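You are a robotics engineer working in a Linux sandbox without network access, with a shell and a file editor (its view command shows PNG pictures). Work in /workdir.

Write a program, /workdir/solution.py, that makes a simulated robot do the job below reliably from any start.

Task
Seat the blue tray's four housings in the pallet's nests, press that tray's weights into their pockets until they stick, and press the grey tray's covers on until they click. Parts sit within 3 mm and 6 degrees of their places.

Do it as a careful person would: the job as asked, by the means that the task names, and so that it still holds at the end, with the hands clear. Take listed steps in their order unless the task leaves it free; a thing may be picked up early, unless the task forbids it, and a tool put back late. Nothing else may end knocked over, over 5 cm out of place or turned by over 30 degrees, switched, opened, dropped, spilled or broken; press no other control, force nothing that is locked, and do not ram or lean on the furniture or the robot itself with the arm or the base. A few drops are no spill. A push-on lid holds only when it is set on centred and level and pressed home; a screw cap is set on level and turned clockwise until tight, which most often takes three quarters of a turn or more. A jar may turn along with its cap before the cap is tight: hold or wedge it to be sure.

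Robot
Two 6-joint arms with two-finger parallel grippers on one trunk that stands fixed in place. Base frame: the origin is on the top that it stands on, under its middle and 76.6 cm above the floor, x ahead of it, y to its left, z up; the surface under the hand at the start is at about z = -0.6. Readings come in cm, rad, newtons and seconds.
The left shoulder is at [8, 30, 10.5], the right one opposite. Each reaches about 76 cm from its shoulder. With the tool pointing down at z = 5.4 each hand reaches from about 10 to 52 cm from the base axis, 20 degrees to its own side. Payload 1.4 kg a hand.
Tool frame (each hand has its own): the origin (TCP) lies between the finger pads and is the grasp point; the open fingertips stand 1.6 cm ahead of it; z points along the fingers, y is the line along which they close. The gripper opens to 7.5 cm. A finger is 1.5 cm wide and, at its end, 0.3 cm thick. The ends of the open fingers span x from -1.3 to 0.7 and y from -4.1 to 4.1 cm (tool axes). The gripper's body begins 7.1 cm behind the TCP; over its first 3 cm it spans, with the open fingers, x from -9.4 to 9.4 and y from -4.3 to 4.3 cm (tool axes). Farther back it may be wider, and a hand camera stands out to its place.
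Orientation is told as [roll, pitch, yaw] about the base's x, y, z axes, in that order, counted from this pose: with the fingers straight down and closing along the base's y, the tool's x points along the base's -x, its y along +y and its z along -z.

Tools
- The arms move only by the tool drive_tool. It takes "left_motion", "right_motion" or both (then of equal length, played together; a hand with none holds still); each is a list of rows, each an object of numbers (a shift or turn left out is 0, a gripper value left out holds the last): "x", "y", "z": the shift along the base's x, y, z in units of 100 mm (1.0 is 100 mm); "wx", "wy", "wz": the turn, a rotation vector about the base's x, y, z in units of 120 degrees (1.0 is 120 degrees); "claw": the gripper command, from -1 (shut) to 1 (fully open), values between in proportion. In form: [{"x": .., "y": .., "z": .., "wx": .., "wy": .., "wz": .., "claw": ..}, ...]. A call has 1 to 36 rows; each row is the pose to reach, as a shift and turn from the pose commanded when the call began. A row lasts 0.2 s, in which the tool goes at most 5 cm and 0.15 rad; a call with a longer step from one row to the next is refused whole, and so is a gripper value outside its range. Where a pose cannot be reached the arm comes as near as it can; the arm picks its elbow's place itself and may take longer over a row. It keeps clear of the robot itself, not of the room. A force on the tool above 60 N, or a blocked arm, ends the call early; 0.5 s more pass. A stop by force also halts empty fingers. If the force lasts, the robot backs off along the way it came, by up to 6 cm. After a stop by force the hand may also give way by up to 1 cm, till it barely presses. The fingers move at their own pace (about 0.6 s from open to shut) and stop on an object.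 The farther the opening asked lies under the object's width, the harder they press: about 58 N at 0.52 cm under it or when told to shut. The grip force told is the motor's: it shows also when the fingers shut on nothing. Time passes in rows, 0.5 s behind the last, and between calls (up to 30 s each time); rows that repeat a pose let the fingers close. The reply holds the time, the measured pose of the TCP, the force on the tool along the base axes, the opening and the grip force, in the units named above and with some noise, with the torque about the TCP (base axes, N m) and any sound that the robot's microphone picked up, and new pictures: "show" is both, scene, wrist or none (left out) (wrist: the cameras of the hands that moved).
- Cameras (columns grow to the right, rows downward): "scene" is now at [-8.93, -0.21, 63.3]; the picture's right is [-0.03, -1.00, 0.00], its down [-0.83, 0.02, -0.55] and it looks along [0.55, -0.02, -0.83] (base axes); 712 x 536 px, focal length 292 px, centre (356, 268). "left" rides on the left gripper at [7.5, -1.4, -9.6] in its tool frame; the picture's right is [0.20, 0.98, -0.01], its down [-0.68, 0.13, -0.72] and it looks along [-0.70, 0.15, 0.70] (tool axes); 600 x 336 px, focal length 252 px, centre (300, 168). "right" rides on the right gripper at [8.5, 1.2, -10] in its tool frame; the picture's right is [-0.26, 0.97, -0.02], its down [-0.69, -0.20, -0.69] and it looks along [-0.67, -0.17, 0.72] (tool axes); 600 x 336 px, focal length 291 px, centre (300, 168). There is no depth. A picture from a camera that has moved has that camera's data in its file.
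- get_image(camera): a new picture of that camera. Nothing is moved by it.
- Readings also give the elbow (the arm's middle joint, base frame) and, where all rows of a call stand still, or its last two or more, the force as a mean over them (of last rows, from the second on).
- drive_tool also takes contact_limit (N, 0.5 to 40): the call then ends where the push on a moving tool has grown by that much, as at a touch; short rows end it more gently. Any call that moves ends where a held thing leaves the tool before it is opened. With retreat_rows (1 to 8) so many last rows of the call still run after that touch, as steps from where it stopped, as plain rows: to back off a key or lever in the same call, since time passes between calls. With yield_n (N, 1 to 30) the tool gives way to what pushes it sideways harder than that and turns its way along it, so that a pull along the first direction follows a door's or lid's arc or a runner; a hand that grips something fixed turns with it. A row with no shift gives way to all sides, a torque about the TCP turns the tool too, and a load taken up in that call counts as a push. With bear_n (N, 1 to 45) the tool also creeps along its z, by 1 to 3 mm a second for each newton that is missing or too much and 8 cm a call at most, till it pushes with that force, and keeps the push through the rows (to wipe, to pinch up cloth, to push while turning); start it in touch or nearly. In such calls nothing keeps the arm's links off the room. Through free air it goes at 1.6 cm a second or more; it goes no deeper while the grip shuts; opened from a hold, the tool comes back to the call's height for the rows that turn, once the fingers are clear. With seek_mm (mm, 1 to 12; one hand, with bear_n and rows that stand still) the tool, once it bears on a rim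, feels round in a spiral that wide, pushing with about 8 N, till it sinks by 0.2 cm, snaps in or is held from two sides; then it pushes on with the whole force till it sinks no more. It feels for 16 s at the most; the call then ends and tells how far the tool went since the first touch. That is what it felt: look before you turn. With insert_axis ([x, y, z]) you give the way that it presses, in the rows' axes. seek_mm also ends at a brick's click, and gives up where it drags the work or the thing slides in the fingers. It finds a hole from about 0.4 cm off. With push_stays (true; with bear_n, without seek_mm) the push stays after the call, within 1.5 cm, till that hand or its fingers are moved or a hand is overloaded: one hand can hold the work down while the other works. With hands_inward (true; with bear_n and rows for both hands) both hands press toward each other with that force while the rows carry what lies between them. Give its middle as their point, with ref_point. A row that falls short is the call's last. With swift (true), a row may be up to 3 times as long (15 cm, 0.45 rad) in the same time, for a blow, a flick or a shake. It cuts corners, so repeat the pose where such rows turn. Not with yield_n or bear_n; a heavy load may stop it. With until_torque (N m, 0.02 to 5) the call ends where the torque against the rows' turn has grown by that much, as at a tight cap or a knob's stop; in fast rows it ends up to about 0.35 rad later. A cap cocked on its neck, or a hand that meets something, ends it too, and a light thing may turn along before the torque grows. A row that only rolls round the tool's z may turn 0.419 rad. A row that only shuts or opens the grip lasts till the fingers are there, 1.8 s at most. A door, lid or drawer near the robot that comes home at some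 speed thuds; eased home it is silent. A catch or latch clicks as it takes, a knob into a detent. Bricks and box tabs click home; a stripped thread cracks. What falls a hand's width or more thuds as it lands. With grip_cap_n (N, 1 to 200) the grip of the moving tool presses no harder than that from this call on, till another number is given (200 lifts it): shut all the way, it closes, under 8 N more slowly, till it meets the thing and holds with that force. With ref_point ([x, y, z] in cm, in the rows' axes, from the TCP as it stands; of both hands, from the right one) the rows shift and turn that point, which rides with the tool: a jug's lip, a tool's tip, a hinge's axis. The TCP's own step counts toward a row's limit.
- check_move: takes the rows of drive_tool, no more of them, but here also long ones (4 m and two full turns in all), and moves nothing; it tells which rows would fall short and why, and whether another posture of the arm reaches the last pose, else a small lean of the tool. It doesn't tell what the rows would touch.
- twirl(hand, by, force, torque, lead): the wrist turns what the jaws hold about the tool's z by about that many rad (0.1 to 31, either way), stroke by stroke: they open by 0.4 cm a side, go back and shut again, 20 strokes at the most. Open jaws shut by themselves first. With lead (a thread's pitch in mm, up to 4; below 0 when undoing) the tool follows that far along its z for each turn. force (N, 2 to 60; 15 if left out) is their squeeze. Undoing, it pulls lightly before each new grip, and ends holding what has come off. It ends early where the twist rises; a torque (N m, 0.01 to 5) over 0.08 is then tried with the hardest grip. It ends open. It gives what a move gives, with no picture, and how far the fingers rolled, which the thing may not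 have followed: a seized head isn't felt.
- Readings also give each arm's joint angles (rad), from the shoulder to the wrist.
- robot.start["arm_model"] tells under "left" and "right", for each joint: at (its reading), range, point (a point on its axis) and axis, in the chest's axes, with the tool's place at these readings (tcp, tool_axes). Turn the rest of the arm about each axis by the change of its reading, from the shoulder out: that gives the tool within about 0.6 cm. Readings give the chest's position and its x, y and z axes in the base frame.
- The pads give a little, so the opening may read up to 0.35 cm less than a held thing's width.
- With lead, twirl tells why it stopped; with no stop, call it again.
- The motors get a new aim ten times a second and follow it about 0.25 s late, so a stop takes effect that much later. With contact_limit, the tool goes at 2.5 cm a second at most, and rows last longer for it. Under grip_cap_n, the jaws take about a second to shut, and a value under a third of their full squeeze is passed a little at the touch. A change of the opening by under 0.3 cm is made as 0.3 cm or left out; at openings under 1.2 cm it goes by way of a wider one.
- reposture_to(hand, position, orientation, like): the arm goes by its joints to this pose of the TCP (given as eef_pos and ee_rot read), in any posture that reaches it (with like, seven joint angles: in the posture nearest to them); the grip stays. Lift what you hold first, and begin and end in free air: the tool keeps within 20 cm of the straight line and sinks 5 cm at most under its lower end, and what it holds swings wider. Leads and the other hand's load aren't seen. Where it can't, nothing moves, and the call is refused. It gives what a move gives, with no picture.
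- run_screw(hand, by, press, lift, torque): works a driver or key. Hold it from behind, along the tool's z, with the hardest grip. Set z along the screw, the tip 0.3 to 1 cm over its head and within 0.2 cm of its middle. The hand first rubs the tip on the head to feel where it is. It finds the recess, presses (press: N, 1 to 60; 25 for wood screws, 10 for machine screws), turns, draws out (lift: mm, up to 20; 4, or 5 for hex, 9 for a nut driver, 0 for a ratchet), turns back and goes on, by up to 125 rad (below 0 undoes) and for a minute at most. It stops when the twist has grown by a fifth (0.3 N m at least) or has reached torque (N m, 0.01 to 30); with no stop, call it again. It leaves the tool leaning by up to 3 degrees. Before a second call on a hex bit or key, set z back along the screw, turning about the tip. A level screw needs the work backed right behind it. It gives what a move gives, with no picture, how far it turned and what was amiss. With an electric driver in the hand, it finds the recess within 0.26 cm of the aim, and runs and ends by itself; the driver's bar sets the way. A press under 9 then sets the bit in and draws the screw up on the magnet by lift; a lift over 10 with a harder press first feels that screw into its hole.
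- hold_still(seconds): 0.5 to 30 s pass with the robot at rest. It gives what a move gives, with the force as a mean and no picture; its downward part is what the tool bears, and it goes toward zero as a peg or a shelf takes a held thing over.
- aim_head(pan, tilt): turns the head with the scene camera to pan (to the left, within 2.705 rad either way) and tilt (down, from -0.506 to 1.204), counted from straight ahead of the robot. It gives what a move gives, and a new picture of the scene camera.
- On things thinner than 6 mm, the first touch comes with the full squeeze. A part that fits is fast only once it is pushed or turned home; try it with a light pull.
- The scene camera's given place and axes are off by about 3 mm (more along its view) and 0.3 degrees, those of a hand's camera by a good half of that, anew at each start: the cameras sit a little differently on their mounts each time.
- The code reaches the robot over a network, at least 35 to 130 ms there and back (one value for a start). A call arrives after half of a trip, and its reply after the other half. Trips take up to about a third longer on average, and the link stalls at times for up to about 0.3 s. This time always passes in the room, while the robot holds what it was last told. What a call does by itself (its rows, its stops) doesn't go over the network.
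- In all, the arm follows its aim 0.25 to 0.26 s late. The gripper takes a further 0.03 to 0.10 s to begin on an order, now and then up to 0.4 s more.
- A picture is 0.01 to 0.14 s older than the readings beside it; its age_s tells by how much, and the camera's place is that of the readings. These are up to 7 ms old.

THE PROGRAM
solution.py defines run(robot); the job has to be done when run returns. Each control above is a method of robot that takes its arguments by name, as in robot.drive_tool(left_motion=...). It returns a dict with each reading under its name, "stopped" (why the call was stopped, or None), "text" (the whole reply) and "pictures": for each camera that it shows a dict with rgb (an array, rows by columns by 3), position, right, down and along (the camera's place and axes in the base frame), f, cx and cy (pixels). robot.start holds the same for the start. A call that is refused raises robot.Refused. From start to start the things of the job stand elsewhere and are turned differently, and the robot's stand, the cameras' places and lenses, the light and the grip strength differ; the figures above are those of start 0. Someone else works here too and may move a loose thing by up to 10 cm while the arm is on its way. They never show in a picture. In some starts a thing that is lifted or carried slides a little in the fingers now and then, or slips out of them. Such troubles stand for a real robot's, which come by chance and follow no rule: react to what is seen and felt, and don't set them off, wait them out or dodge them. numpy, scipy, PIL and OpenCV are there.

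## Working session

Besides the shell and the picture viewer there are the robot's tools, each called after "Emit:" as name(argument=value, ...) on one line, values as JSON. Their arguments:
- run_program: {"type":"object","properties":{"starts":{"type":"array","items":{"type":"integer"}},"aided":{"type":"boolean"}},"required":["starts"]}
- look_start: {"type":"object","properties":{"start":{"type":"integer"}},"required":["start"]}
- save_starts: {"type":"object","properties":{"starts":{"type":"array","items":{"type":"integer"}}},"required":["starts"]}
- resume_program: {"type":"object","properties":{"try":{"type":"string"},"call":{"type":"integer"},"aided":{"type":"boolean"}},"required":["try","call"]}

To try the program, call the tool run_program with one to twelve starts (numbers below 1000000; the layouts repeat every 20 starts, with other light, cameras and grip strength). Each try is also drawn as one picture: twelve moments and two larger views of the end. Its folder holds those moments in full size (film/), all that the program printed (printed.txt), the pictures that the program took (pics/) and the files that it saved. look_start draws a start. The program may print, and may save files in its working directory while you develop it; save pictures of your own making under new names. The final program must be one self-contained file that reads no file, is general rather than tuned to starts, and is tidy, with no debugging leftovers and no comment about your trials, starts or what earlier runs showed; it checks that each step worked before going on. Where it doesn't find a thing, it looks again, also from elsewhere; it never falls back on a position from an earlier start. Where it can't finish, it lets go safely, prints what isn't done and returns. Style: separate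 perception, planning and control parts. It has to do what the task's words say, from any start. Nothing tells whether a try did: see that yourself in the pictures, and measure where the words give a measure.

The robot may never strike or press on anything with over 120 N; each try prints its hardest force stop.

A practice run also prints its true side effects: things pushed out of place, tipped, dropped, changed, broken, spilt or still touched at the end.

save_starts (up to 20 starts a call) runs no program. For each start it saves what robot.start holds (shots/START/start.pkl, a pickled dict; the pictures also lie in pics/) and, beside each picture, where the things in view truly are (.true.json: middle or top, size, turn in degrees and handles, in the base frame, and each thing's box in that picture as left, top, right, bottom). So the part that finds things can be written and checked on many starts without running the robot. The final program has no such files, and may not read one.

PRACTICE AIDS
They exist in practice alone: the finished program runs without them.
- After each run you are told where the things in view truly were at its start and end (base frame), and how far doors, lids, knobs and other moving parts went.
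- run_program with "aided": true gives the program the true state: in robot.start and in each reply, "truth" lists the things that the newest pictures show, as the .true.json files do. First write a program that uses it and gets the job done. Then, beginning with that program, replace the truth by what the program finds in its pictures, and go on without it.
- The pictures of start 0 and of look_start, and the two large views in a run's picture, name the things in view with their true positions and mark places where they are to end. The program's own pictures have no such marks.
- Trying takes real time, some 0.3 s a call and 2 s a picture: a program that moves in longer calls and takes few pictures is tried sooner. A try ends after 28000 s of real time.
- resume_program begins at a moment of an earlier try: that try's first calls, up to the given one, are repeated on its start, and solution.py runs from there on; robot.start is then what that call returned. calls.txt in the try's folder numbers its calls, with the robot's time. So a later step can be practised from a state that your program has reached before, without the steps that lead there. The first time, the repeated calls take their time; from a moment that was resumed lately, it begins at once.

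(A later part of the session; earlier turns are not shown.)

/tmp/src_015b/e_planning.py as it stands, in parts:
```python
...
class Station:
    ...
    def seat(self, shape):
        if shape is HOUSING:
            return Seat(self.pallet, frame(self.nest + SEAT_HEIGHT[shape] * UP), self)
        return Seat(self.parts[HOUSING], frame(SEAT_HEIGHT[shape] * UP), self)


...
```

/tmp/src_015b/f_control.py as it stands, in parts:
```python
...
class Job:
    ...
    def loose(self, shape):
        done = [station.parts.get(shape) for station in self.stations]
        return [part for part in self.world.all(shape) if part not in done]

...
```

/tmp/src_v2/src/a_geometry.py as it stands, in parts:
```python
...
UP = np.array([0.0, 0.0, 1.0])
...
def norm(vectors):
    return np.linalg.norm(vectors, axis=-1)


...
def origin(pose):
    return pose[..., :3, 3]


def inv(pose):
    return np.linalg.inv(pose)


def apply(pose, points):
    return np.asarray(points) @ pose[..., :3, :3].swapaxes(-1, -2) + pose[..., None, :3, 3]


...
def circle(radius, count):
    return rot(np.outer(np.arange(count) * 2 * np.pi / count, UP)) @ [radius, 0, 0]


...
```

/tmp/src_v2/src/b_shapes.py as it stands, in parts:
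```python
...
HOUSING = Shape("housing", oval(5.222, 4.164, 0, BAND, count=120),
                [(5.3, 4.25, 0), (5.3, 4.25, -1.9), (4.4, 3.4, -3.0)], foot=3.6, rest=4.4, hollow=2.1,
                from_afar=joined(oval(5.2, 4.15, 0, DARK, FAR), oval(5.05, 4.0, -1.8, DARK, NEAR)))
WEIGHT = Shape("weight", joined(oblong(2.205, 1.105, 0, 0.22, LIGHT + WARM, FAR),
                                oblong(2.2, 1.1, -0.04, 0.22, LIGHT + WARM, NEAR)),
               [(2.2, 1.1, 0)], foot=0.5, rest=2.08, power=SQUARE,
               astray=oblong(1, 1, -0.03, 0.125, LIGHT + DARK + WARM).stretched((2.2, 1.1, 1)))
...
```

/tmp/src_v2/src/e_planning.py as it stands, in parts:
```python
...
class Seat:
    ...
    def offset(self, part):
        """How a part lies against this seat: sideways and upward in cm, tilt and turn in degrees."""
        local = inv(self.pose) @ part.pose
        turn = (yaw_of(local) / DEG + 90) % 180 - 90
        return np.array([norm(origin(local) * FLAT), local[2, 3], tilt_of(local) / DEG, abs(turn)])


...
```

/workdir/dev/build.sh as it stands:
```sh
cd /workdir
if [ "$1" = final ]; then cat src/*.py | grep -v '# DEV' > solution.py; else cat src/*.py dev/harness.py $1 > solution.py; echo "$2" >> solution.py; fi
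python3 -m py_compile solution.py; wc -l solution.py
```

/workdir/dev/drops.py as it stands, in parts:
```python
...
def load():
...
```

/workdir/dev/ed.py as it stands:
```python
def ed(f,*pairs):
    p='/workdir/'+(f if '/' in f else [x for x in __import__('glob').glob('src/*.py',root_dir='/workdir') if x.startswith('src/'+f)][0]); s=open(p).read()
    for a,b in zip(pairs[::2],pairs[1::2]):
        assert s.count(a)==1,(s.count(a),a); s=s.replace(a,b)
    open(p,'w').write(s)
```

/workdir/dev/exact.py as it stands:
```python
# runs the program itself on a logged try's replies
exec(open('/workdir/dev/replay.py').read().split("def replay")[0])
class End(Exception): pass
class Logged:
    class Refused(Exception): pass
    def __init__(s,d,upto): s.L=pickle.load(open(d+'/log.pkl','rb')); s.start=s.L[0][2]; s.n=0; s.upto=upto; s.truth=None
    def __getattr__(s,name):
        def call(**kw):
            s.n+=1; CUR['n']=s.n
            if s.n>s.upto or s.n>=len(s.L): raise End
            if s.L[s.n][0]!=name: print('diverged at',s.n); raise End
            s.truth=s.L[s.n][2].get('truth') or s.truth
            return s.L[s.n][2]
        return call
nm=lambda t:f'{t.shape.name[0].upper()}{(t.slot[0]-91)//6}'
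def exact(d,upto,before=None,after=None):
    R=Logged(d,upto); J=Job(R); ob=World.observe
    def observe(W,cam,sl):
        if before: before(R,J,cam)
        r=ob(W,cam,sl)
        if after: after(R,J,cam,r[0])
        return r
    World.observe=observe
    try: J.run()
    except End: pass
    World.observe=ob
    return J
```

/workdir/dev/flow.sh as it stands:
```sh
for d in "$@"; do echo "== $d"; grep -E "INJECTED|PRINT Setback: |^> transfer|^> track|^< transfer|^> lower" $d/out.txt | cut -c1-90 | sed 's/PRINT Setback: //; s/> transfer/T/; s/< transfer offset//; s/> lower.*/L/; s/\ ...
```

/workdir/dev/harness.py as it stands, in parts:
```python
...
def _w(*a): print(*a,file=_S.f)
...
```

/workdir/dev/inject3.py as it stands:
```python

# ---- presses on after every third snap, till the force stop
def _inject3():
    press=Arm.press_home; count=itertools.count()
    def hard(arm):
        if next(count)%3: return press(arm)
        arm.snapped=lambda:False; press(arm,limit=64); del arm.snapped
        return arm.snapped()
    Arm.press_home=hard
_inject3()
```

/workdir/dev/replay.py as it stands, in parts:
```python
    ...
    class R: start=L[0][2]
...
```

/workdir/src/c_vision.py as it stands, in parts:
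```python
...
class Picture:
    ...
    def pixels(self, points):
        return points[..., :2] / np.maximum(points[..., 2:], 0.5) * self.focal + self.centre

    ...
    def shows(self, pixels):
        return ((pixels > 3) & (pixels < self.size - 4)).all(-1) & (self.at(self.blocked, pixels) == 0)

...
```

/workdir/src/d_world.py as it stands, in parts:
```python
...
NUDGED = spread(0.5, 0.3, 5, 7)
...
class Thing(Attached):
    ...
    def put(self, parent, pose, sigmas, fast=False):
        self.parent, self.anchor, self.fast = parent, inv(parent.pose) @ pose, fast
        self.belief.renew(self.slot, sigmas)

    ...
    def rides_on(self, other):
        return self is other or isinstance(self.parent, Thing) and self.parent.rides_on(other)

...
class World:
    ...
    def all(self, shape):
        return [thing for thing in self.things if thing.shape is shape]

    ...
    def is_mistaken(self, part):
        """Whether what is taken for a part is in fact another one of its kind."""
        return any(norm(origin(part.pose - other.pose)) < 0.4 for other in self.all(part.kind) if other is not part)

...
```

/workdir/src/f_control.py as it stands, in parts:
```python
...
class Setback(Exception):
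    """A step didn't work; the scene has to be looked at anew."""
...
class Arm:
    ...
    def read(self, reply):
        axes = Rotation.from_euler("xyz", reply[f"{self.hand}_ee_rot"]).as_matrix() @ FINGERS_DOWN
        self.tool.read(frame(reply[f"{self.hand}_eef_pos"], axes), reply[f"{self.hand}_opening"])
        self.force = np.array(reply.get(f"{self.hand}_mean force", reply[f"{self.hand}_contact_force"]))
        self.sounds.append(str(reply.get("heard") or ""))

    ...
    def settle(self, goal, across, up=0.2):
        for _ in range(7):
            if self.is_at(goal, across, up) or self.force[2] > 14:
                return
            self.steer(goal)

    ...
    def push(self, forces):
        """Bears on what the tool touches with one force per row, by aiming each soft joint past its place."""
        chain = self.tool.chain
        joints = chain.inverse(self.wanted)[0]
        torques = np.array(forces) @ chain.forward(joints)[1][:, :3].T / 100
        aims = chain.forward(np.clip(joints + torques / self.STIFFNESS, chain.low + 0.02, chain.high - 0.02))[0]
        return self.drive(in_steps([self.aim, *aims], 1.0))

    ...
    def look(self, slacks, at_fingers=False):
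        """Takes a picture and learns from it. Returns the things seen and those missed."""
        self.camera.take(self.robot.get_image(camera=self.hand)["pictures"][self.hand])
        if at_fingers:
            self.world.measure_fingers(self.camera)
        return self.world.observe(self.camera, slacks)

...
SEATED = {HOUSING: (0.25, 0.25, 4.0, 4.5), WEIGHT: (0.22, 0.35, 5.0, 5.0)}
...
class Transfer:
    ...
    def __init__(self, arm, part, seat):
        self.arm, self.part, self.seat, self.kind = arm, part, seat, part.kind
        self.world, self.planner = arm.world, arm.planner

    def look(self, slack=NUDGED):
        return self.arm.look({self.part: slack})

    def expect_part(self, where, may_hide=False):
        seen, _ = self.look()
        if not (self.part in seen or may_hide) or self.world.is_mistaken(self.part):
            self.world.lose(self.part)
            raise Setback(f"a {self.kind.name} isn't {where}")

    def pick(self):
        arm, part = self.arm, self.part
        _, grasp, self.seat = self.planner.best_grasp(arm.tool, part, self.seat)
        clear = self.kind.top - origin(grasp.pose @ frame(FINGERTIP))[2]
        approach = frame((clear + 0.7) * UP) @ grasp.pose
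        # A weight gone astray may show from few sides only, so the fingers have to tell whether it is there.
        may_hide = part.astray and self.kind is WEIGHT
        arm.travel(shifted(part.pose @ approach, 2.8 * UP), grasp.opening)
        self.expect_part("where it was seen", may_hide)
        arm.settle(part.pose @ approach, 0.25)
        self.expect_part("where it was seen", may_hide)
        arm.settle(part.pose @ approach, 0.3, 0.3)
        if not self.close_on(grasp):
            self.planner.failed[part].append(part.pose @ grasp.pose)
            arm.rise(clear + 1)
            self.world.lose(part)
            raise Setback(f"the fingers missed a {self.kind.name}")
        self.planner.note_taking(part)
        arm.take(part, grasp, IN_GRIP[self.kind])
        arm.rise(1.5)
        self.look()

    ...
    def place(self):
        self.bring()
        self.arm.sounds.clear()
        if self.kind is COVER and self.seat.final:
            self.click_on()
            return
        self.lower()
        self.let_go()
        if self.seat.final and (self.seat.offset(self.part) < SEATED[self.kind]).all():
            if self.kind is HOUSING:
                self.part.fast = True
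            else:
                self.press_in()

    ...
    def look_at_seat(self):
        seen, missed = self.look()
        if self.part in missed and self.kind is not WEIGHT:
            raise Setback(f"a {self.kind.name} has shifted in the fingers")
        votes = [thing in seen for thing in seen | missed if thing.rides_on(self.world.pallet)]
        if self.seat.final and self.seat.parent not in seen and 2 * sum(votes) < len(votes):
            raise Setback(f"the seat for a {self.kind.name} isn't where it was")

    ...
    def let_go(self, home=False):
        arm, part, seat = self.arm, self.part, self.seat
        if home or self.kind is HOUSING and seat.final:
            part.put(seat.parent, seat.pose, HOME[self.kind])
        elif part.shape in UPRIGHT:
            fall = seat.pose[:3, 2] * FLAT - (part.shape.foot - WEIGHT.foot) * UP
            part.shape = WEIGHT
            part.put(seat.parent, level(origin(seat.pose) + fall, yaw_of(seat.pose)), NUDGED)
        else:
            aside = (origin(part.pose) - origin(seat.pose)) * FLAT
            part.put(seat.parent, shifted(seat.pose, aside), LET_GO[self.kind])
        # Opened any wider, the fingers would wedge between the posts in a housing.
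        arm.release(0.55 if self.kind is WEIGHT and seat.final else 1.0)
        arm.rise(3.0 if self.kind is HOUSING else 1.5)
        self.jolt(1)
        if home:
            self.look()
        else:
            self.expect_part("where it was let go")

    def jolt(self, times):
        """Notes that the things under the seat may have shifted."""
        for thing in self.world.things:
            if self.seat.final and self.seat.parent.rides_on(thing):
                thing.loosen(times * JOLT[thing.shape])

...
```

```bash
cd /workdir; cat src/d_world.py
```

```text
# =============================================================================
# Perception: where things are, and how the arms' readings err
# =============================================================================

def spread(across, up, tilt, turn):
    """Standard deviations of a pose: two in cm, two in degrees."""
    return np.array([across, across, up, tilt * DEG, tilt * DEG, turn * DEG])


FIT_NOISE = spread(0.015, 0.015, 0.25, 0.15)
CREEP = spread(0.01, 0.002, 0.02, 0.05)
NUDGED = spread(0.5, 0.3, 5, 7)
SHOVED = spread(1.6, 0, 0, 7)
TRACKED = spread(0.25, 0.25, 5, 4)
# The support that a fit needs where a thing is expected, and where it is first found.
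SEEN = 0.6
FOUND = {PALLET: 0.7, HOUSING: 0.68, WEIGHT: 0.77, COVER: 0.72}
# The mismatch up to which a part gone astray is recognised.
RECOGNISED = {HOUSING: 0.55, WEIGHT: 0.42, ON_EDGE: 0.33, ON_END: 0.34, COVER: 0.52}
# The middle of what both arms reach.
WORK_AREA = np.array([30.0, 0, 0])


class Belief:
    """One Gaussian over all that is unknown (an iterated Kalman filter)."""

    def __init__(self):
        self.mean, self.covariance = np.zeros(0), np.zeros((0, 0))

    def add(self, sigmas):
        slot = len(self.mean) + np.arange(len(sigmas))
        self.mean, self.covariance = np.pad(self.mean, (0, len(slot))), np.pad(self.covariance, (0, len(slot)))
        self.loosen(slot, sigmas)
        return slot

    def loosen(self, slot, sigmas):
        self.covariance[slot, slot] += np.square(sigmas)

    def saved(self):
        return self.mean.copy(), self.covariance.copy()

    def restore(self, saved):
        self.mean, self.covariance = map(np.copy, saved)

    def renew(self, slot, sigmas, kept=0.0):
        """Forgets a slot's values, all but a share that is kept."""
        kept = np.broadcast_to(kept, slot.shape)
        self.mean[slot] *= kept
        self.covariance[slot] *= kept[:, None]
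        self.covariance[:, slot] *= kept
        self.loosen(slot, sigmas * np.sqrt(1 - kept ** 2))

    def expect(self, model):
        """The pose that a model gives, its slope against the unknowns, and its covariance."""
        poses = model(self.mean + np.eye(len(self.mean) + 1, len(self.mean), -1) * 1e-5)
        slope = untwist(inv(poses[0]) @ poses[1:]).T / 1e-5
        return poses[0], slope, slope @ self.covariance @ slope.T + np.diag(FIT_NOISE ** 2)

    def absorb(self, model, fit):
        before = self.mean
        for _ in range(3):
            pose, slope, expected = self.expect(model)
            gain = np.linalg.solve(expected, slope @ self.covariance).T
            self.mean = before + gain @ (untwist(inv(pose) @ fit.pose) + slope @ (self.mean - before))
        kept = np.eye(len(before)) - gain @ slope
        self.covariance = (kept @ self.covariance @ kept.T
                           + gain @ (fit.covariance + np.diag(FIT_NOISE ** 2)) @ gain.T)


class Located:
    """Something whose pose follows from the belief."""

    def __init__(self, belief):
        self.belief = belief

    def pose_for(self, values):
        raise NotImplementedError

    @property
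    def pose(self):
        return self.pose_for(self.belief.mean)


class Table(Located):
    def __init__(self, belief):
        super().__init__(belief)
        self.slot = belief.add([0.7])

    def pose_for(self, values):
        return frame((values[..., self.slot] - 0.5) * UP)


class Tool(Located):
    """An arm's true tool pose: the read one, put right for offsets, sag and play in the joints."""
    PLAY = np.array([0.002, 0.0015, 0.0015, 0.003, 0.003, 0.003])
    WARP = spread(0.15, 0.1, 0.3, 0.3)          # what else changes with the posture
    STRETCH = spread(0.8, 0.2, 0.5, 1.0)        # and what comes on top of it as the elbow straightens

    def __init__(self, belief, chain):
        super().__init__(belief)
        self.chain, self.joints, self.reading, self.opening = chain, chain.home, chain.tool, FULLY_OPEN
        self.offset = belief.add([0.01, 0.025, 0.02, 0.06, 0.04, 0.06])
        self.sag = belief.add([1e-5, 2e-4, 4e-4, 1e-3, 7e-4, 1e-4])
        self.base = belief.add([0.4, 0.4, 0.4, 0.006, 0.016, 0.006])
        self.play, self.warp, self.stretch = map(belief.add, (self.PLAY, self.WARP, self.STRETCH))

    def read(self, reading, opening):
        joints = self.chain.inverse(reading)[0]
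        self.belief.renew(self.play, self.PLAY, 0.98 * np.exp(-abs(joints - self.joints) / 0.004))
        self.belief.renew(self.warp, self.WARP, np.exp(-(norm(joints - self.joints) / 0.6) ** 2))
        self.joints, self.reading, self.opening = joints, reading, opening

    def loosen(self, sigmas):
        self.belief.loosen(self.warp, sigmas)

    def _bent(self, joints, values, play):
        levers = self.chain.forward(joints)[1][..., 2]
        return self.chain.forward(joints + values[..., self.offset] + values[..., self.sag] * levers + play)[0]

    def _base(self, values):
        bent_home = self._bent(self.chain.home, values, 0)
        return frame(origin(self.chain.tool)) @ twist(values[..., self.base]) @ frame(-origin(bent_home))

    def _warp(self, values):
        """The correction that holds near the present posture alone."""
        straight = (max(1.35 - self.joints[2], 0) / 0.5) ** 2
        here = origin(self.reading)
        return frame(here) @ twist(values[..., self.warp] + straight * values[..., self.stretch]) @ frame(-here)

    def pose_for(self, values):
        return self._warp(values) @ self._base(values) @ self._bent(self.joints, values, values[..., self.play])

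    def joints_for(self, poses):
        """The joint readings that bring the tool to true poses, and their margin to the limits."""
        values = self.belief.mean
        bent, margin = self.chain.inverse(inv(self._warp(values) @ self._base(values)) @ poses)
        joints = unsagged = bent - values[self.offset] - values[self.play]
        for _ in range(2):
            joints = unsagged - values[self.sag] * self.chain.forward(joints)[1][..., 2]
        room = np.minimum(joints - self.chain.low, self.chain.high - joints).min(-1)
        return joints, np.where(margin > -1, room, -1.0)

    def reading_for(self, pose):
        joints, margin = self.joints_for(pose)
        return self.chain.forward(joints)[0] if margin > -1 else pose @ inv(self.pose) @ self.reading


class Attached(Located):
    """Something that sits on, in or is held by a parent."""

    def __init__(self, belief, parent, anchor, sigmas):
        super().__init__(belief)
        self.parent, self.anchor, self.slot = parent, anchor, belief.add(sigmas)

    def pose_for(self, values):
        own = self.anchor @ twist(values[..., self.slot])
        return self.parent.pose_for(values) @ own if self.parent else own


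class Camera(Attached):
    def __init__(self, belief, tool, sigmas):
        super().__init__(belief, tool, np.eye(4), sigmas)
        self.picture = self.first_picture = None

    def take(self, data):
        self.picture = Picture(data)
        self.first_picture = self.first_picture or self.picture
        self.anchor = self.picture.told
        if self.parent:
            self.anchor = inv(self.parent.reading) @ self.anchor

    def mask_gripper(self):
        if self.parent:
            self.picture.block_out(apply(inv(self.pose) @ self.parent.pose, gripper_blocks(self.parent.opening)))

    def view_of(self, target):
        """The model for a target's pose in this camera's frame."""
        return lambda values: inv(self.pose_for(values)) @ target.pose_for(values)


class Thing(Attached):
    def __init__(self, belief, shape, parent):
        super().__init__(belief, parent, np.eye(4), np.zeros(6))
        self.kind = shape
        self.shape = shape      # as it lies now
        self.fast = False       # seated, stuck or clicked on its parent
        self.strayed = False    # it has been missed where it should have been

    def put(self, parent, pose, sigmas, fast=False):
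        self.parent, self.anchor, self.fast = parent, inv(parent.pose) @ pose, fast
        self.belief.renew(self.slot, sigmas)

    def loosen(self, sigmas):
        self.belief.loosen(self.slot, sigmas)

    def rides_on(self, other):
        return self is other or isinstance(self.parent, Thing) and self.parent.rides_on(other)

    @property
    def astray(self):
        return self.strayed and isinstance(self.parent, Table)

    @property
    def slant(self):
        """How far its edge may lie over or under its middle."""
        return self.shape.slices[0][0] * np.sin(tilt_of(self.pose))

    def outline_for(self, camera):
        return self.shape.outline_for(camera, self.astray)


class World:
    """What the cameras have shown so far."""

    def __init__(self, start):
        self.belief = Belief()
        self.table = Table(self.belief)
        self.tools = {hand: Tool(self.belief, Chain(start, hand)) for hand in ("left", "right")}
        self.cameras = {hand: Camera(self.belief, tool, spread(0.1, 0.2, 0.15, 0.15))
                        for hand, tool in self.tools.items()}
        self.cameras["scene"] = Camera(self.belief, None, spread(0.2, 0.4, 0.3, 0.3))
        self.pallet = Thing(self.belief, PALLET, self.table)
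        self.leaflet = Thing(self.belief, None, self.table)
        self.things = []        # those whose place is known; the others are missing, each with its last place
        self.missing = dict.fromkeys([self.pallet] + [Thing(self.belief, shape, self.table)
                                                      for shape in PARTS for _ in NESTS])
        self.first_poses = []

    def ground(self, place):
        return place * FLAT + origin(self.table.pose)

    def all(self, shape):
        return [thing for thing in self.things if thing.shape is shape]

    def held_by(self, tool):
        return [thing for thing in self.things if thing.parent is tool]

    def lose(self, thing):
        self.things.remove(thing)
        self.missing[thing], thing.shape, thing.fast, thing.strayed = origin(thing.pose), thing.kind, False, True

    def is_mistaken(self, part):
        """Whether what is taken for a part is in fact another one of its kind."""
        return any(norm(origin(part.pose - other.pose)) < 0.4 for other in self.all(part.kind) if other is not part)

    def visible_outline(self, camera, thing, move=np.eye(4)):
        """The stretch of a thing's outline that a camera should show well, after a move of its hand; or None."""
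        picture, lens, pose, outline = camera.picture, move @ camera.pose, thing.pose, thing.outline_for(camera)
        eye = origin(inv(pose) @ lens)
        outline = outline[outline.shown_to(eye)]
        points = apply(inv(lens) @ pose, outline.points)
        shown = picture.shows(picture.pixels(points)) & (points[:, 2] > 3) & (unit(eye - outline.points)[:, 2] > 0.4)
        for other in self.things:
            if shown.any():
                into = inv(move @ other.pose if other.parent is camera.parent else other.pose)
                shown &= ~other.shape.hides(apply(into @ pose, outline.points), origin(into @ lens), other is thing)
        enough = 0.06 if thing.shape is PALLET else 0.3
        return outline[shown] if shown.mean() > enough else None

    def _measure(self, camera, target, outline, slack=np.zeros(6), support=SEEN):
        pose, _, covariance = self.belief.expect(camera.view_of(target))
        covariance = covariance + np.diag(slack ** 2)
        fit = fit_outline(camera.picture, outline, pose, covariance)
        change = untwist(inv(pose) @ fit.pose)
        surprise = change @ np.linalg.solve(covariance, change)
        note(fit, target, len(outline), fit.support, surprise, change, slack.any())  # DEV
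        if fit.support < support or surprise > 30:
            return False
        target.loosen(slack)
        self.belief.absorb(camera.view_of(target), fit.tempered(pose, covariance))
        return True

    def measure(self, camera, thing, **leeway):
        """Looks for a thing at its expected place, give or take a slack, and learns from it if it is there."""
        outline = self.visible_outline(camera, thing)
        return outline is not None and self._measure(camera, thing, outline, **leeway)

    def measure_leaflet(self, camera):
        self.leaflet.put(self.table, self.pallet.pose @ frame((15.3, 11.5, -PALLET.foot)), spread(1.2, 0.05, 0.2, 2.5))
        self._measure(camera, self.leaflet, LEAFLET, support=0.4)

    def measure_fingers(self, camera):
        return self._measure(camera, camera.parent, open_fingers())

    def observe(self, camera, slacks):
        """Learns from the camera's last picture, allowing some things a slack. Returns those seen and those missed.

        Where many are missed at once, it tries whether a shift of the pallet or of the hand accounts for that.
        """
        def prominence(thing):
            outline = self.visible_outline(camera, thing)
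            return len(outline) / norm(origin(thing.pose) - origin(camera.pose)) if outline else 0

        def attempt():
            return [thing for thing in due if not self.measure(camera, thing)], self.belief.saved()

        camera.mask_gripper()
        for thing in self.things:
            thing.loosen(CREEP)
        ranks = {thing: prominence(thing) for thing in self.things}
        due = sorted(filter(ranks.get, ranks), key=lambda thing: (thing.parent is not camera.parent, -ranks[thing]))
        before = self.belief.saved()
        missed, after = attempt()
        suspects = ((self.pallet, SHOVED, [thing for thing in due if thing.rides_on(self.pallet)]),
                    (camera.parent, 5 * Tool.WARP, [thing for thing in due if thing.parent is not camera.parent]))
        for suspect, sigmas, witnesses in suspects:
            if suspect and sum(thing in missed for thing in witnesses) >= max(2, len(witnesses) / 2):
                self.belief.restore(before)
                suspect.loosen(sigmas)
                outcome = attempt()
                if len(outcome[0]) <= len(missed) - 2:
                    missed, after = outcome
                self.belief.restore(after)
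        missed = {thing for thing in missed
                  if not (thing in slacks and self.measure(camera, thing, slack=slacks[thing]))}
        return set(due) - missed, missed

    def grid(self, shape, near, radius):
        """Places round a point, at the height at which a shape rests."""
        steps = np.arange(-radius, radius, 0.3 if shape is WEIGHT else 0.45)
        places = np.stack(np.meshgrid(steps, steps, 0.0), -1).reshape(-1, 3)
        return places[norm(places) < radius] + self.ground(near) + shape.rest * UP

    def is_taken(self, pose, thing):
        return any(apart(pose, other.pose) < 0.8 * (thing.shape.slices[0][1] + other.shape.slices[0][1])
                   for other in self.things if not other.rides_on(thing))

    def identify(self, camera, thing, poses, sigmas):
        """Takes a missing thing to be at the first of the poses that the last picture bears out."""
        for pose in poses:
            if self.is_taken(pose, thing):
                continue
            before = self.belief.saved()
            thing.put(self.table, pose, sigmas)
            self.things.append(thing)
            if self.measure(camera, thing, support=FOUND[thing.shape]) and not self.is_taken(thing.pose, thing):
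                thing.loosen(spread(0.1, 0, 0, 4 if thing.shape is HOUSING else 1))
                self.first_poses.append(thing.pose)
                del self.missing[thing]
                return
            self.things.remove(thing)
            self.belief.restore(before)

    def search_pallet(self, camera):
        clues, last = Clues(camera.picture, camera.pose, PALLET, PALLET.outline), self.missing[self.pallet]
        if last is None:
            places = clues.coloured(self.grid(PALLET, WORK_AREA, 40))
        else:
            places = self.grid(PALLET, last, 13)
            clues.outline = self.visible_outline(camera, self.pallet) or clues.outline
        self.identify(camera, self.pallet, clues.sweep(places), spread(0.5, 0.05, 0.05, 8))

    def search(self, camera):
        """Searches the last picture for the pallet, and on the trays for the parts that have no last place."""
        if self.pallet in self.missing:
            self.search_pallet(camera)
        for shape in PARTS:
            unseen = [part for part, last in self.missing.items() if part.shape is shape and last is None]
            if unseen and self.pallet in self.things:
                clues = Clues(camera.picture, camera.pose, shape, shape.outline_for(camera))
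                places = self.grid(shape, origin(self.pallet.pose), 38 if shape is COVER else 47)
                poses = (pose for pose in clues.sweep(clues.on_tray(clues.coloured(places))) if self.is_new_place(pose))
                for part in unseen:
                    self.identify(camera, part, poses, spread(0.5, 0.05, 0.7, 8))

    def is_new_place(self, pose):
        return all(apart(pose, other) > 2.5 for other in self.first_poses)

    def is_foreign(self, shape, pose):
        """Whether what looks like a part at a pose is one that lay there, off the trays, from the beginning."""
        scene = self.cameras["scene"]
        outline = shape.outline_for(scene, astray=True)
        before, now = (Clues(picture, scene.pose, shape, outline).mismatch(pose[None], 72, 0.6, 1)[0]
                       for picture in (scene.first_picture, scene.picture))
        print("Setback foreign?", before, now)  # DEV
        return before < min(now + 0.1, 0.4) and self.is_new_place(pose)

    def track(self, part, views, near):
        """Searches views (camera, picture, its pose) for a stray part near a place. Returns its likeliest place."""
        clues = {shape: [Clues(picture, lens, shape, shape.outline_for(camera, astray=True))
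                         for camera, picture, lens in views] for shape in STANCES[part.kind]}
        taken = [other.pose for other in self.all(part.kind)]
        for pose, each in itertools.product(taken, itertools.chain(*clues.values())):
            each.discount(apply(pose, part.kind.outline.points))
        for _ in range(3):
            finds = {shape: hunt(clues[shape], self.ground(near), taken) for shape in clues}
            shape = min(finds, key=lambda stance: finds[stance][1] - RECOGNISED[stance])
            pose, mismatch = finds[shape]
            print("Setback hunt", shape in UPRIGHT and shape.foot, origin(pose), yaw_of(pose) / DEG, tilt_of(pose) / DEG, mismatch)  # DEV
            if mismatch > RECOGNISED[shape]:
                break
            if not self.is_foreign(shape, pose):
                part.shape = shape
                part.put(self.table, pose, TRACKED)
                self.things.append(part)
                del self.missing[part]
                break
            taken.append(pose)
        return self.ground(origin(pose))
```

```bash
cd /workdir; export OMP_NUM_THREADS=1; cat > /tmp/rib.py <<'E'
exec(open('/workdir/dev/exact.py').read())
V=[]
def after(R,J,cam,seen):
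    if not cam.parent: return
    for h in J.world.all(HOUSING):
        if h in seen:
            T=inv(cam.pose)@h.pose; eye=origin(inv(T))
            c=apply(T,np.array([[x,y,-2] for x in(-1,1) for y in(-1.8,1.8)]))
            if norm(eye)<20 and cam.picture.shows(cam.picture.pixels(c)).all():
                raw=np.array(R.L[R.n][2]['pictures'][list(R.L[R.n][2]['pictures'])[0]]['rgb'],np.float32)
                V.append((R.n,T,eye,raw,cam.picture.focal,cam.picture.centre))
exact('runs/036_start650017',128,after=after)
pickle.dump(V,open('/tmp/ribV.pkl','wb'))
for v in V: print(v[0],v[2].round(1))
E
python3 /tmp/rib.py 2>&1 | grep -v Setback | tr '\n' ';'
```

```text
18 [-7.8  2.4 14.5];21 [-7.4  2.3 11.9];25 [-7.5  3.6  9.8];27 [-7.3  3.5 10.1];30 [-7.3  3.5 10.2];36 [-7.2  3.2 13. ];38 [-8.8  2.3 13.6];41 [-8.6  2.5 11. ];45 [-8.6  3.3  9. ];47 [-8.5  3.5  9. ];51 [-8.5  3.5  9. ];57 [-8.4  3.2 12.1];59 [-7.3  2.6 14.1];62 [-7.6  2.6 11.9];66 [-7.8  3.2  9.7];68 [-7.8  3.4  9.6];70 [-7.7  3.5  9.7];76 [-7.8  3.2 12.5];88 [-8.1  3.3 14. ];90 [-7.6  2.4 11.8];100 [-7.   3.  10.1];102 [-7.   3.5 10. ];105 [-7.   3.6 10. ];121 [-9.5 -3.6 13. ];124 [ -7.3 -12.4  10.1];
```

```bash
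cd /workdir; export OMP_NUM_THREADS=1; cat > /tmp/rib2.py <<'E'
import pickle,numpy as np,cv2
V=pickle.load(open('/tmp/ribV.pkl','rb'))
s=110; xs=np.arange(-3.3,3.3,1/s); ys=np.arange(2.2,-2.2,-1/s); X,Y=np.meshgrid(xs,ys)
def rect(v,z):
    n,T,eye,raw,f,c=v; P=np.stack([X,Y,X*0+z],-1)@T[:3,:3].T+T[:3,3]; u=(P[...,:2]/P[...,2:]*f+c).astype(np.float32)
    g=cv2.remap(raw.mean(2),u[...,0],u[...,1],cv2.INTER_CUBIC); b=cv2.GaussianBlur(g,(0,0),40); return np.clip(128+200*(g-b)/(b+8),0,255)
def pan(ns,z):
    im=np.mean([rect(v,z) for v in V if v[0] in ns],0).astype(np.uint8); im=cv2.cvtColor(im,cv2.COLOR_GRAY2BGR)
    for y in (-1.5,-1.1,1.1,1.5):
        for x in np.arange(-3,3.1,.5): cv2.circle(im,(int((x+3.3)*s),int((2.2-y)*s)),1,(0,0,255),-1)
    for x in (-2.6,-2.2,2.2,2.6):
        for y in np.arange(-1,1.1,.5): cv2.circle(im,(int((x+3.3)*s),int((2.2-y)*s)),1,(0,0,255),-1)
    cv2.putText(im,str(ns),(3,20),0,.6,(0,255,255),2); return im
cv2.imwrite('v/a.png',np.vstack([np.hstack([pan([25,27,30,66,68,70,100,102,105],-2.0),pan([45,47,51],-2.0)]),np.hstack([pan([121],-2.0),pan([124],-2.0)])]))
E
python3 /tmp/rib2.py
```

```text
(no output)
```

View /workdir/v/a.png

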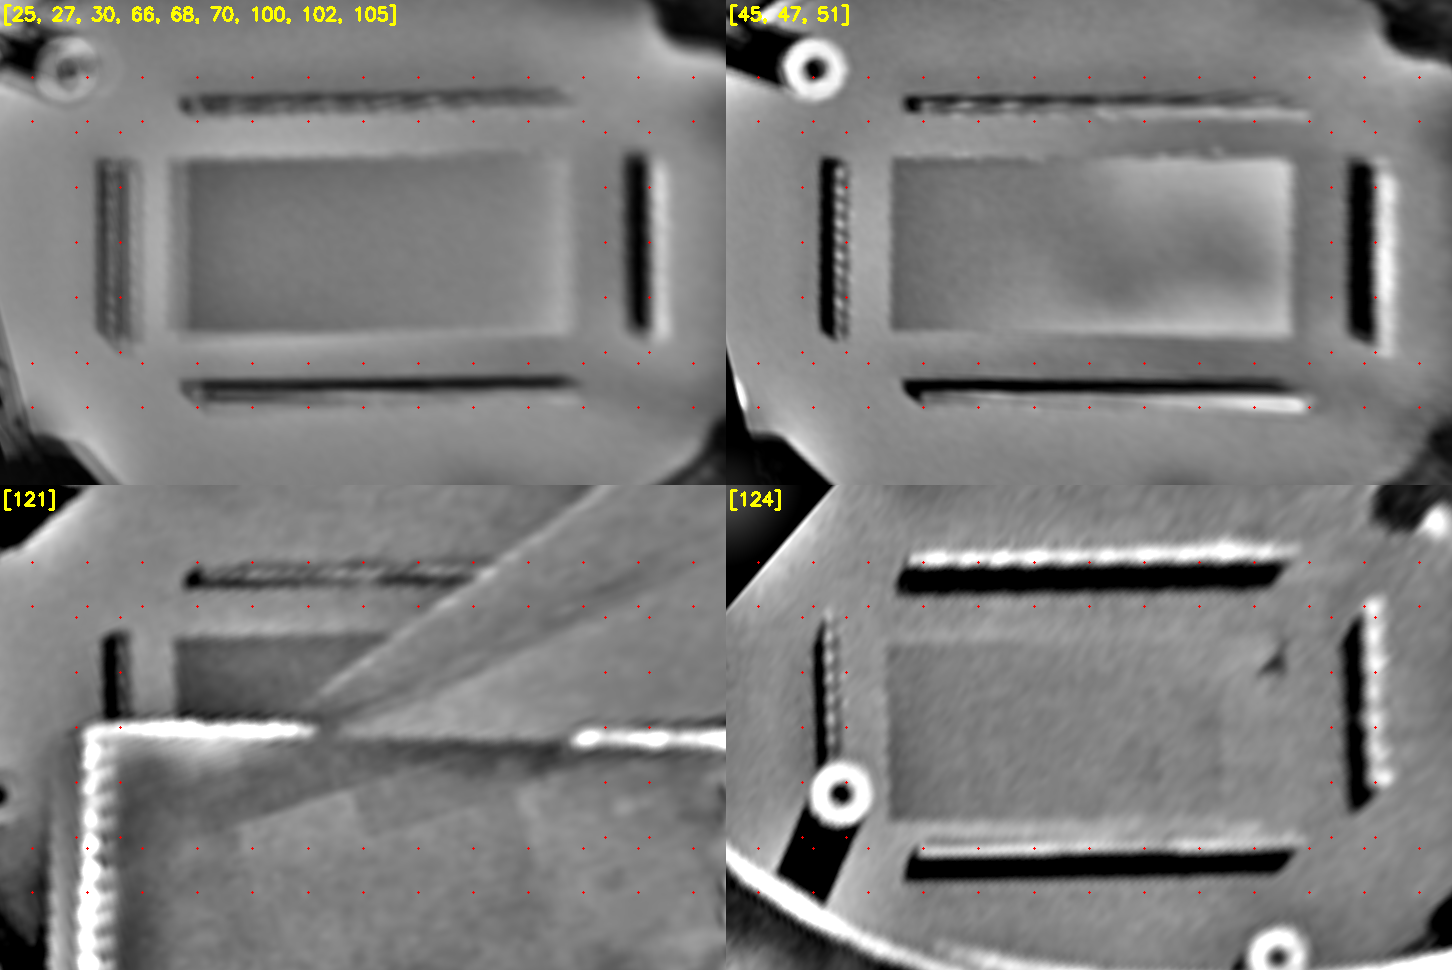

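```bash
cd /workdir; sh dev/flow.sh runs/033_start650017 | head -12; awk '/^> lower left W|^> lower right W/{c++} c==1||c==2{print}' runs/033_start650017/out.txt | grep -E "lower|let_go|LOOK|err" | sed -E 's/ +/ /g; s/ t[0-9]+ / /; s/\[ /[/g; s/ \]/]/g' | cut -c1-200 | grep -B5 -A5 "^> let_go"
```

```text
== runs/033_start650017

T left H3 [2 | L |  [0.01 0.01 0.1  0.28] [ 0.01 -0.    0.01]
T left H5 [3 | L |  [0.04 0.   0.13 0.33] [-0.04  0.02  0.  ]
T left H2 [3 | L |  [0.01 0.02 0.24 0.22] [ 0.01 -0.    0.02]
T left H4 [2 | L |  [0.05 0.01 0.07 1.14] [-0.04  0.02  0.01]
T left W7 [2 | L |  ok
T left W6 [2 | L |  ok
T left W9 [3 | L |  [ 0.53  0.69 11.28  1.45] [ 0.5  -0.16  0.69]
T right W9 [ | L |  ok
T left W8 [3 | L |  ok
T right C11  | L |  ok
 #121 g.lower.steer l2 [26.54 -4.38 4.51] e [-0.04 -0.05 0.01] F [-3 5 -1] o 2.09
 #122 g.lower.steer l2 [26.55 -4.34 4.5] e [-0.01 0.01 0.18] F [-1 1 0] o 2.09
 #123 g.lower.steer l2 [26.57 -4.29 4.27] e [0.01 0.07 0.12] F [1 -1 1] o 2.09
 #124 g.lower.steer l2 [26.58 -4.31 4.2] e [0.02 0.05 0.23] F [0 -1 4] o 2.09
< lower offset [0.05 0.2 0.39 0.62] [0.01 0.05 0.2]
> let_go left W7 [26.75 -4.39 2.5]
 #125 let_go.release.grip l3 [26.47 -4.28 4.31] e [-0.09 0.08 0.34] F [0 0 0] o 3.06
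 #126 let_go.rise.steer l4 [26.44 -4.34 5.53] e [-0.03 -0.08 -0.28] F [0 0 -1] o 3.1
 #127 LOOK H3:70/0.86/3 C12:128/0.96/1 H4:81/1.00/4 W7:61/1.00/1 P0:43/0.91/1
 H3 err [0.2 -0.13 0.1] yaw -1.4 tilt 0.7/0 W7 err [0.21 -0.17 -0.] yaw -0.0 tilt 0.0/0
< let_go offset [0.04 0.05 0.62 0.62] [0.02 -0.04 0.05]
--
 #150 g.lower.steer l2 [26.25 6.12 4.3] e [-0.08 -0.03 -0.02] F [-2 2 -1] o 2.09
 #151 g.lower.steer l2 [26.29 6.12 4.24] e [-0.04 -0.02 0.07] F [-1 0 0] o 2.09
 #152 g.lower.steer l2 [26.3 6.13 4.07] e [-0.02 -0. 0.07] F [0 0 2] o 2.09
 #153 g.lower.steer l2 [26.32 6.14 4.03] e [-0. 0.01 0.19] F [-1 0 6] o 2.09
< lower offset [0.02 0.16 0.41 0.21] [-0.01 0.01 0.16]
> let_go left W6 [26.54 6.14 2.51]
 #154 let_go.release.grip l3 [26.25 6.35 3.99] e [-0.07 0.22 0.15] F [-1 1 7] o 3.06
 #155 let_go.rise.steer l3 [26.31 6.38 5.35] e [0.05 0.01 -0.14] F [-1 0 -2] o 3.1
 #156 LOOK H4:69/1.00/2 H3:60/0.95/13 W6:48/1.00/0 W7:46/1.00/1 H5:52/1.00/2 H2:42/0.80/0
 H4 err [0.21 -0.03 0.12] yaw 0.2 tilt 0.4/0 W6 err [0.22 -0.12 0.02] yaw 0.1 tilt 0.2/0
< let_go offset [0.02 0.06 0.14 0.1] [0.02 0.01 0.06]
```

```bash
cd /workdir; awk '/^> lower left W9/{c++} c==1{print; n++} n>24{exit}' runs/033_start650017/out.txt | sed -E 's/ +/ /g; s/ t[0-9]+ / /; s/\[ /[/g; s/ \]/]/g' | cut -c1-200; cat dev/rels.py
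```

```text
> lower left W9 [39.24 -4.08 2.5]
 #175 g.lower.travel l5 [38.3 -3.94 4.49] e [-0.26 0.06 0.1] F [1 -2 1] o 2.09
 #176 lower.settle.steer l2 [38.57 -4.05 4.5] e [-0.01 -0.03 0.09] F [-4 4 -1] o 2.09
 #177 LOOK W9:24/0.92/1 H5:87/0.99/1 H2:44/1.00/1
 H5 err [0.33 -0.17 0.11] yaw 0.3 tilt 0.3/0 W9 err [0.3 -0.13 0.08] yaw 1.1 tilt 0.5/1 inhand [-0.03 0.03 0.03 -0.37 0.27 0.52]
 #178 g.lower.steer l2 [38.62 -3.97 4.4] e [0.02 0.03 0.14] F [-3 2 0] o 2.09
 #179 g.lower.steer l2 [38.64 -4.05 4.19] e [0.04 -0.05 0.1] F [1 0 4] o 2.09
 #180 g.lower.steer l2 [38.64 -4.04 4.11] e [0.04 -0.03 0.19] F [-6 4 4] o 2.09
 #181 g.lower.steer l2 [38.6 -4.03 4.03] e [0.01 -0.02 0.29] F [2 -1 13] o 2.09
< lower offset [0.03 0.25 0.42 0.01] [-0. -0.03 0.25]
> let_go left W9 [39.23 -4.07 2.51]
 #182 let_go.release.grip l3 [38.71 -4.43 4.06] e [0.12 -0.42 0.32] F [1 -1 10] o 3.06
 #183 let_go.rise.steer l4 [38.75 -4.55 5.29] e [0.04 -0.15 -0.27] F [-2 2 -2] o 3.06
 #184 LOOK H5:83/0.40/3 H2:73/0.99/1 W9:50/0.58/10 H5:83/0.56/2 H2:73/0.99/1 W9:50/0.58/11 H5:83/0.54/7 H2:73/0.97/0 W9:51/0.67/16 W9~:50/0.98/9
 H5 err [0.03 -0.27 -0.69] yaw 0.2 tilt 0.3/18 W9 err [0.54 -0.18 -0.24] yaw -0.3 tilt 11.0/12
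< let_go offset [0.53 0.69 11.28 1.45] [0.5 -0.16 0.69]
< transfer offset [0.53 0.69 11.28 1.45] [0.5 -0.16 0.69]
 #185 use.park.travel l29 [19.24 53.07 14.89] e [0.08 0.34 0.15] F [-2 -2 -2] o 3.06
> transfer right W9 [39.23 -4.07 2.51]
 #186 g.pick.travel r20 [39.53 -5.27 8.14] e [-0.1 -0.51 -0.22] F [-4 -2 -1] o 3.06
 #187 LOOK H5:101/0.77/2 H2:120/0.99/4 C12:96/1.00/11 W9:57/0.45/5 P0:47/0.74/2 W9~:57/1.00/6
 H5 err [0.12 -0.26 0.11] yaw 0.9 tilt 0.3/0 W9 err [0.21 -0.2 0.17] yaw 0.2 tilt 3.4/0
 #188 pick.settle.steer r5 [39.09 -3.94 5.2] e [0.08 0.34 0.1] F [-4 -2 -1] o 3.06
 #189 pick.settle.steer r2 [39.08 -4.12 5.16] e [0.04 0.18 0.06] F [-5 -2 -1] o 3.06
 #190 LOOK H5:91/0.78/4 H2:102/0.79/8 C12:100/1.00/25 W9:61/0.90/7 P0:56/0.87/11
import re,glob,numpy as np
np.set_printoptions(precision=2,suppress=True)
N=0
for d in sorted(glob.glob('runs/0*/out.txt')):
    if int(d.split('/')[1][:3])<16: continue
    cur=None; prev=None; L=open(d).read().split('\n')
    for i,l in enumerate(L):
        if l.startswith('> transfer'): cur=l.split()[2:4]
        if l.startswith('> let_go'): seat=np.array(l.split('[')[1].split(']')[0].split(),float)
        m=re.match(r'  #(\d+) t\d+ (\S+) \w+ \[(.*?)\] e \[(.*?)\] F \[(.*?)\] o (\S+)',l)
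        if m:
            p=np.array(m[3].split(),float)
            if ('let_go.release' in m[2] or 'let_go.grip' in m[2]) and cur[1][0]=='W' and seat[2]>1.3:
                N+=1
                F=np.array(m[5].split(),float)
                if np.linalg.norm((p-prev)[:2])>0.17 or F[2]>7: print(d.split('/')[1],m[1],*cur,'moved',p-prev,'F',F,'tcp-seat',prev-seat,m[6],[x[:50] for x in L[i:i+8] if x.startswith('< let_go')])
            prev=p
print(N)
```

```bash
cd /workdir; cat > dev/wst.py <<'E'
import re,glob,sys,numpy as np
np.set_printoptions(precision=2,suppress=True,linewidth=200)
a,b=int(sys.argv[1]),int(sys.argv[2]); R=[]; names=[]
vec=lambda s:np.array(s.split('[')[1].split(']')[0].split(),float)
for d in sorted(glob.glob('runs/0*/out.txt')):
    if not a<=int(d.split('/')[1][:3])<=b: continue
    cur=None; prev=None; L=open(d).read().split('\n'); low=None
    for i,l in enumerate(L):
        if l.startswith('> transfer'): cur=l.split()[2:4]; low=None
        if l.startswith('< lower'): low=vec(l); p0=prev; F0=F
        if l.startswith('> let_go'): seat=vec(l)
        m=re.match(r'  #(\d+) t\d+ (\S+) \w+ \[(.*?)\] e \[(.*?)\] F \[(.*?)\] o (\S+)',l)
        if m:
            p=np.array(m[3].split(),float); F=np.array(m[5].split(),float)
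            if ('let_go.release' in m[2] or 'let_go.grip' in m[2]) and cur[1][0]=='W' and seat[2]>1.3 and low is not None:
                o=[vec(x) for x in L[i:i+8] if x.startswith('< let_go')]
                o=o[0] if o else np.full(4,9.)
                R.append([*low,F0[2],F[2],np.linalg.norm((prev-p0)[:2]),(prev-p0)[2],np.linalg.norm((p-prev)[:2]),(p-prev)[2],*o]); names.append((d.split('/')[1],m[1]))
            prev=p
R=np.array(R); print(len(R)); print('low: side gap tilt turn | Ftouch Frel | unload xy z | release xy z | after: side up tilt turn')
for q in (5,25,50,75,95,100): print(q,np.percentile(R,q,axis=0))
bad=~(R[:,-4:]<[.22,.35,5,5]).all(1); print('bad',bad.sum())
for n,r in zip(np.array(names)[bad],R[bad]): print(*n,r)
E
python3 dev/wst.py 20 35
```

```text
123
low: side gap tilt turn | Ftouch Frel | unload xy z | release xy z | after: side up tilt turn
5 [ 0.01  0.09  0.13  0.01  1.2   0.    0.    0.    0.02 -0.21  0.02 -0.01  0.13  0.04]
25 [ 0.04  0.17  0.28  0.09  6.    1.    0.    0.    0.07 -0.03  0.03  0.06  0.4   0.21]
50 [0.06 0.23 0.38 0.21 8.   2.   0.   0.   0.15 0.02 0.06 0.1  0.6  0.52]
75 [0.1  0.27 0.52 0.34 9.   7.   0.   0.   0.25 0.08 0.08 0.13 1.07 0.97]
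95 [ 0.16  0.34  0.84  0.62 12.   10.    0.    0.    0.35  0.15  0.21  0.22  3.7   2.  ]
100 [ 0.42  0.6   1.75  0.77 21.   13.    0.    0.    0.41  0.25  3.64  0.69 28.34  6.13]
bad 9
020_start25 166 [0.17 0.34 0.45 0.23 6.   2.   0.   0.   0.18 0.11 0.53 0.26 1.06 3.01]
021_start24 174 [ 0.17  0.24  0.4   0.03  3.    2.    0.    0.    0.02 -0.05  0.22  0.08  2.06  0.16]
021_start24 346 [ 0.06  0.13  0.47  0.13  7.    2.    0.    0.    0.09 -0.2   0.09 -0.04  5.11  0.57]
021_start24 418 [ 0.05  0.11  0.13  0.44  1.    1.    0.    0.    0.04 -0.08  0.08 -0.04  5.2   0.  ]
021_start27 274 [ 0.42  0.31  1.75  0.23 20.   13.    0.    0.    0.05 -0.2   0.58  0.36  0.13  0.13]
029_start100279 46 [ 0.15  0.32  0.84  0.02  1.    0.    0.    0.    0.11 -0.19  1.04 -1.48 24.75  5.04]
031_start65 52 [ 0.14  0.29  1.09  0.15  1.    1.    0.    0.    0.02 -0.03  3.64 -3.2  28.34  6.13]
033_start3319 174 [0.06 0.27 0.47 0.41 9.   4.   0.   0.   0.3  0.03 0.25 0.25 4.44 0.85]
033_start650017 182 [ 0.03  0.25  0.42  0.01 13.   10.    0.    0.    0.41  0.03  0.53  0.69 11.28  1.45]
```

```bash
cd /workdir; cat dev/ed.py; python3 - <<'E'
exec(open('dev/ed.py').read())
ed('f','''    def look(self, slack=NUDGED):
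        return self.arm.look({self.part: slack})

    def expect_part(self, where, may_hide=False):
        seen, _ = self.look()
        if not (self.part in seen or may_hide) or self.world.is_mistaken(self.part):
''','''    def look(self):
        self.seen, self.missed = self.arm.look({self.part: NUDGED})

    def is_seated(self):
        return self.seat.final and self.part in self.seen and (self.seat.offset(self.part) < SEATED[self.kind]).all()

    def expect_part(self, where, may_hide=False):
        if not (self.part in self.seen or may_hide) or self.world.is_mistaken(self.part):
''',
'''        self.world, self.planner = arm.world, arm.planner
''','''        self.world, self.planner = arm.world, arm.planner
        self.seen = self.missed = frozenset()       # in the last picture
''',
'''        self.expect_part("where it was seen", may_hide)
        arm.settle(part.pose @ approach, 0.25)
        self.expect_part("where it was seen", may_hide)
        arm.settle(part.pose @ approach, 0.3, 0.3)
''','''        for tolerances in ((0.25, 0.2), (0.3, 0.3)):
            self.look()
            self.expect_part("where it was seen", may_hide)
            arm.settle(part.pose @ approach, *tolerances)
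''',
'''        if self.seat.final and (self.seat.offset(self.part) < SEATED[self.kind]).all():
            if self.kind''','''        if self.is_seated():
            if self.kind''',
'''        seen, missed = self.look()
        if self.part in missed and self.kind is not WEIGHT:
            raise Setback(f"a {self.kind.name} has shifted in the fingers")
        votes = [thing in seen for thing in seen | missed if thing.rides_on(self.world.pallet)]
        if self.seat.final and self.seat.parent not in seen and''','''        self.look()
        if self.part in self.missed and self.kind is not WEIGHT:
            raise Setback(f"a {self.kind.name} has shifted in the fingers")
        votes = [thing in self.seen for thing in self.seen | self.missed if thing.rides_on(self.world.pallet)]
        if self.seat.final and self.seat.parent not in self.seen and''',
'''        arm, part, seat = self.arm, self.part, self.seat
        if home or''','''        part, seat = self.part, self.seat
        if self.kind is WEIGHT:
            # Fingers that bear on the pocket's ribs would slip down beside them as they open, and jam there.
            self.arm.rise(0.3)
        if home or''',
'''        # Opened any wider, the fingers would wedge between the posts in a housing.
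        arm.release(0.55 if self.kind is WEIGHT and seat.final else 1.0)
        arm.rise(3.0 if self.kind is HOUSING else 1.5)
        self.jolt(1)
        if home:
            self.look()
        else:
            self.expect_part("where it was let go")
''','''        self.withdraw()
        if not home:
            self.expect_part("where it was let go")

    def withdraw(self):
        """Opens the fingers and lifts them. Where a weight's housing comes along, sets it back and works them loose."""
        for change in (1.0, -0.35, 0.7, -0.5):
            self.arm.release(change)
            self.arm.rise(3.0 if self.kind is HOUSING else 1.5)
            self.jolt(1)
            self.look()
            if self.kind is not WEIGHT or self.seat.parent not in self.missed or self.is_seated():
                return
            self.arm.rise(-1.0)
            self.part.put(self.seat.parent, self.seat.pose, NUDGED)
        raise Setback("a housing has left its nest")
''')
E
cat > dev/inject4.py <<'E'

# ---- lets every second weight go under load and by too little, so that the fingers pinch the pocket
def _inject4():
    rise,release=Arm.rise,Arm.release; count=itertools.count(); S={}
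    def rise2(arm,by):
        if by==0.3 and (next(count)%2==0 or JAM[2]):
            _w('INJECTED jam'); S['jam']=1
            arm.wanted=arm.tool.reading; arm.push([-JAM[0]*UP]*2); return
        rise(arm,by)
    def release2(arm,by=1.0): release(arm,JAM[1] if S.pop('jam',0) else by)
    Arm.rise,Arm.release=rise2,release2
_inject4()
E
sh dev/build.sh dev/inject3.py; export OMP_NUM_THREADS=1; timeout 500 python3 dev/fake.py 2 | tail -3; grep -B1 -A6 "regain_aim" runs/036_start30/out.txt | grep -v "LOOK\|err" | sed -E 's/ +/ /g; s/ t[0-9]+ / /; s/\[ /[/g; s/ \]/]/g' | cut -c1-150 | head -30
```

```text
def ed(f,*pairs):
    p='/workdir/'+(f if '/' in f else [x for x in __import__('glob').glob('src/*.py',root_dir='/workdir') if x.startswith('src/'+f)][0]); s=open(p).read()
    for a,b in zip(pairs[::2],pairs[1::2]):
        assert s.count(a)==1,(s.count(a),a); s=s.replace(a,b)
    open(p,'w').write(s)
1950 solution.py
All housings are seated, with their weights stuck and their covers clicked on.
real 29 cpu 29
time 381.9500000000005 calls 309 0
 #136 hard.press_home.push l3 [26.69 -13.06 4.62] e [-0.22 -0.12 -0.4] F [-1 1 17] o 0.03 stopped in row 3 (left hand): the force on the tool passed i
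 #137 press_in.rise.regain_aim l5 [26.42 -12.73 6.91] e [-0.49 0.21 1.89] F [-2 6 -2] o 0.0
 #138 press_in.rise.regain_aim l3 [26.35 -12.48 5.7] e [-0.56 0.46 0.68] F [2 -3 1] o 0.0
 #139 press_in.rise.steer l3 [26.62 -12.86 7.29] e [-0.08 0.16 -0.3] F [2 -6 1] o 0.0
> confirm_snap left W6 [27.09 -12.72 2.56]
< confirm_snap offset [0. -0. 0. 0.] [0. 0. -0.]
< transfer offset [0. -0. 0. 0.] [0. 0. -0.]
--
 #290 hard.press_home.push r3 [39.64 -14.17 4.14] e [-0.14 -0.03 -0.39] F [3 -1 18] o 0.03 stopped in row 3 (right hand): the force on the tool passed
 #291 press_in.rise.regain_aim r5 [39.51 -14.17 6.46] e [-0.27 -0.03 1.93] F [-1 0 -1] o 0.0
 #292 press_in.rise.regain_aim r3 [39.46 -14.19 5.82] e [-0.32 -0.05 1.29] F [2 0 1] o 0.0
 #293 press_in.rise.steer r3 [39.7 -14.16 6.86] e [0.06 0.05 -0.27] F [1 0 -1] o 0.0
> confirm_snap right W7 [39.46 -13.95 2.53]
< confirm_snap offset [0. 0. 0. 0.] [0. -0. 0.]
< transfer offset [0. 0. 0. 0.] [0. -0. 0.]
--
 #378 let_go.release.grip r3 [39.75 -14.49 6.09] e [0.19 -0.29 -0.27] F [2 -1 19] o 3.11
 #379 let_go.rise.regain_aim r5 [39.41 -14.37 8.67] e [-0.15 -0.17 2.31] F [-3 -1 -2] o 3.14
 #380 let_go.rise.regain_aim r3 [39.25 -14.44 7.8] e [-0.31 -0.24 1.44] F [1 0 2] o 3.14
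 #381 let_go.rise.steer r2 [39.59 -14.45 7.38] e [-0.16 0.07 -0.22] F [4 3 1] o 3.14
< let_go offset [0.03 0. 0.09 0.15] [0.02 -0.02 0.]
> confirm_snap right C10 [39.44 -13.98 4.26]
< confirm_snap offset [0. 0. 0. 0.] [0. -0. 0.]
```

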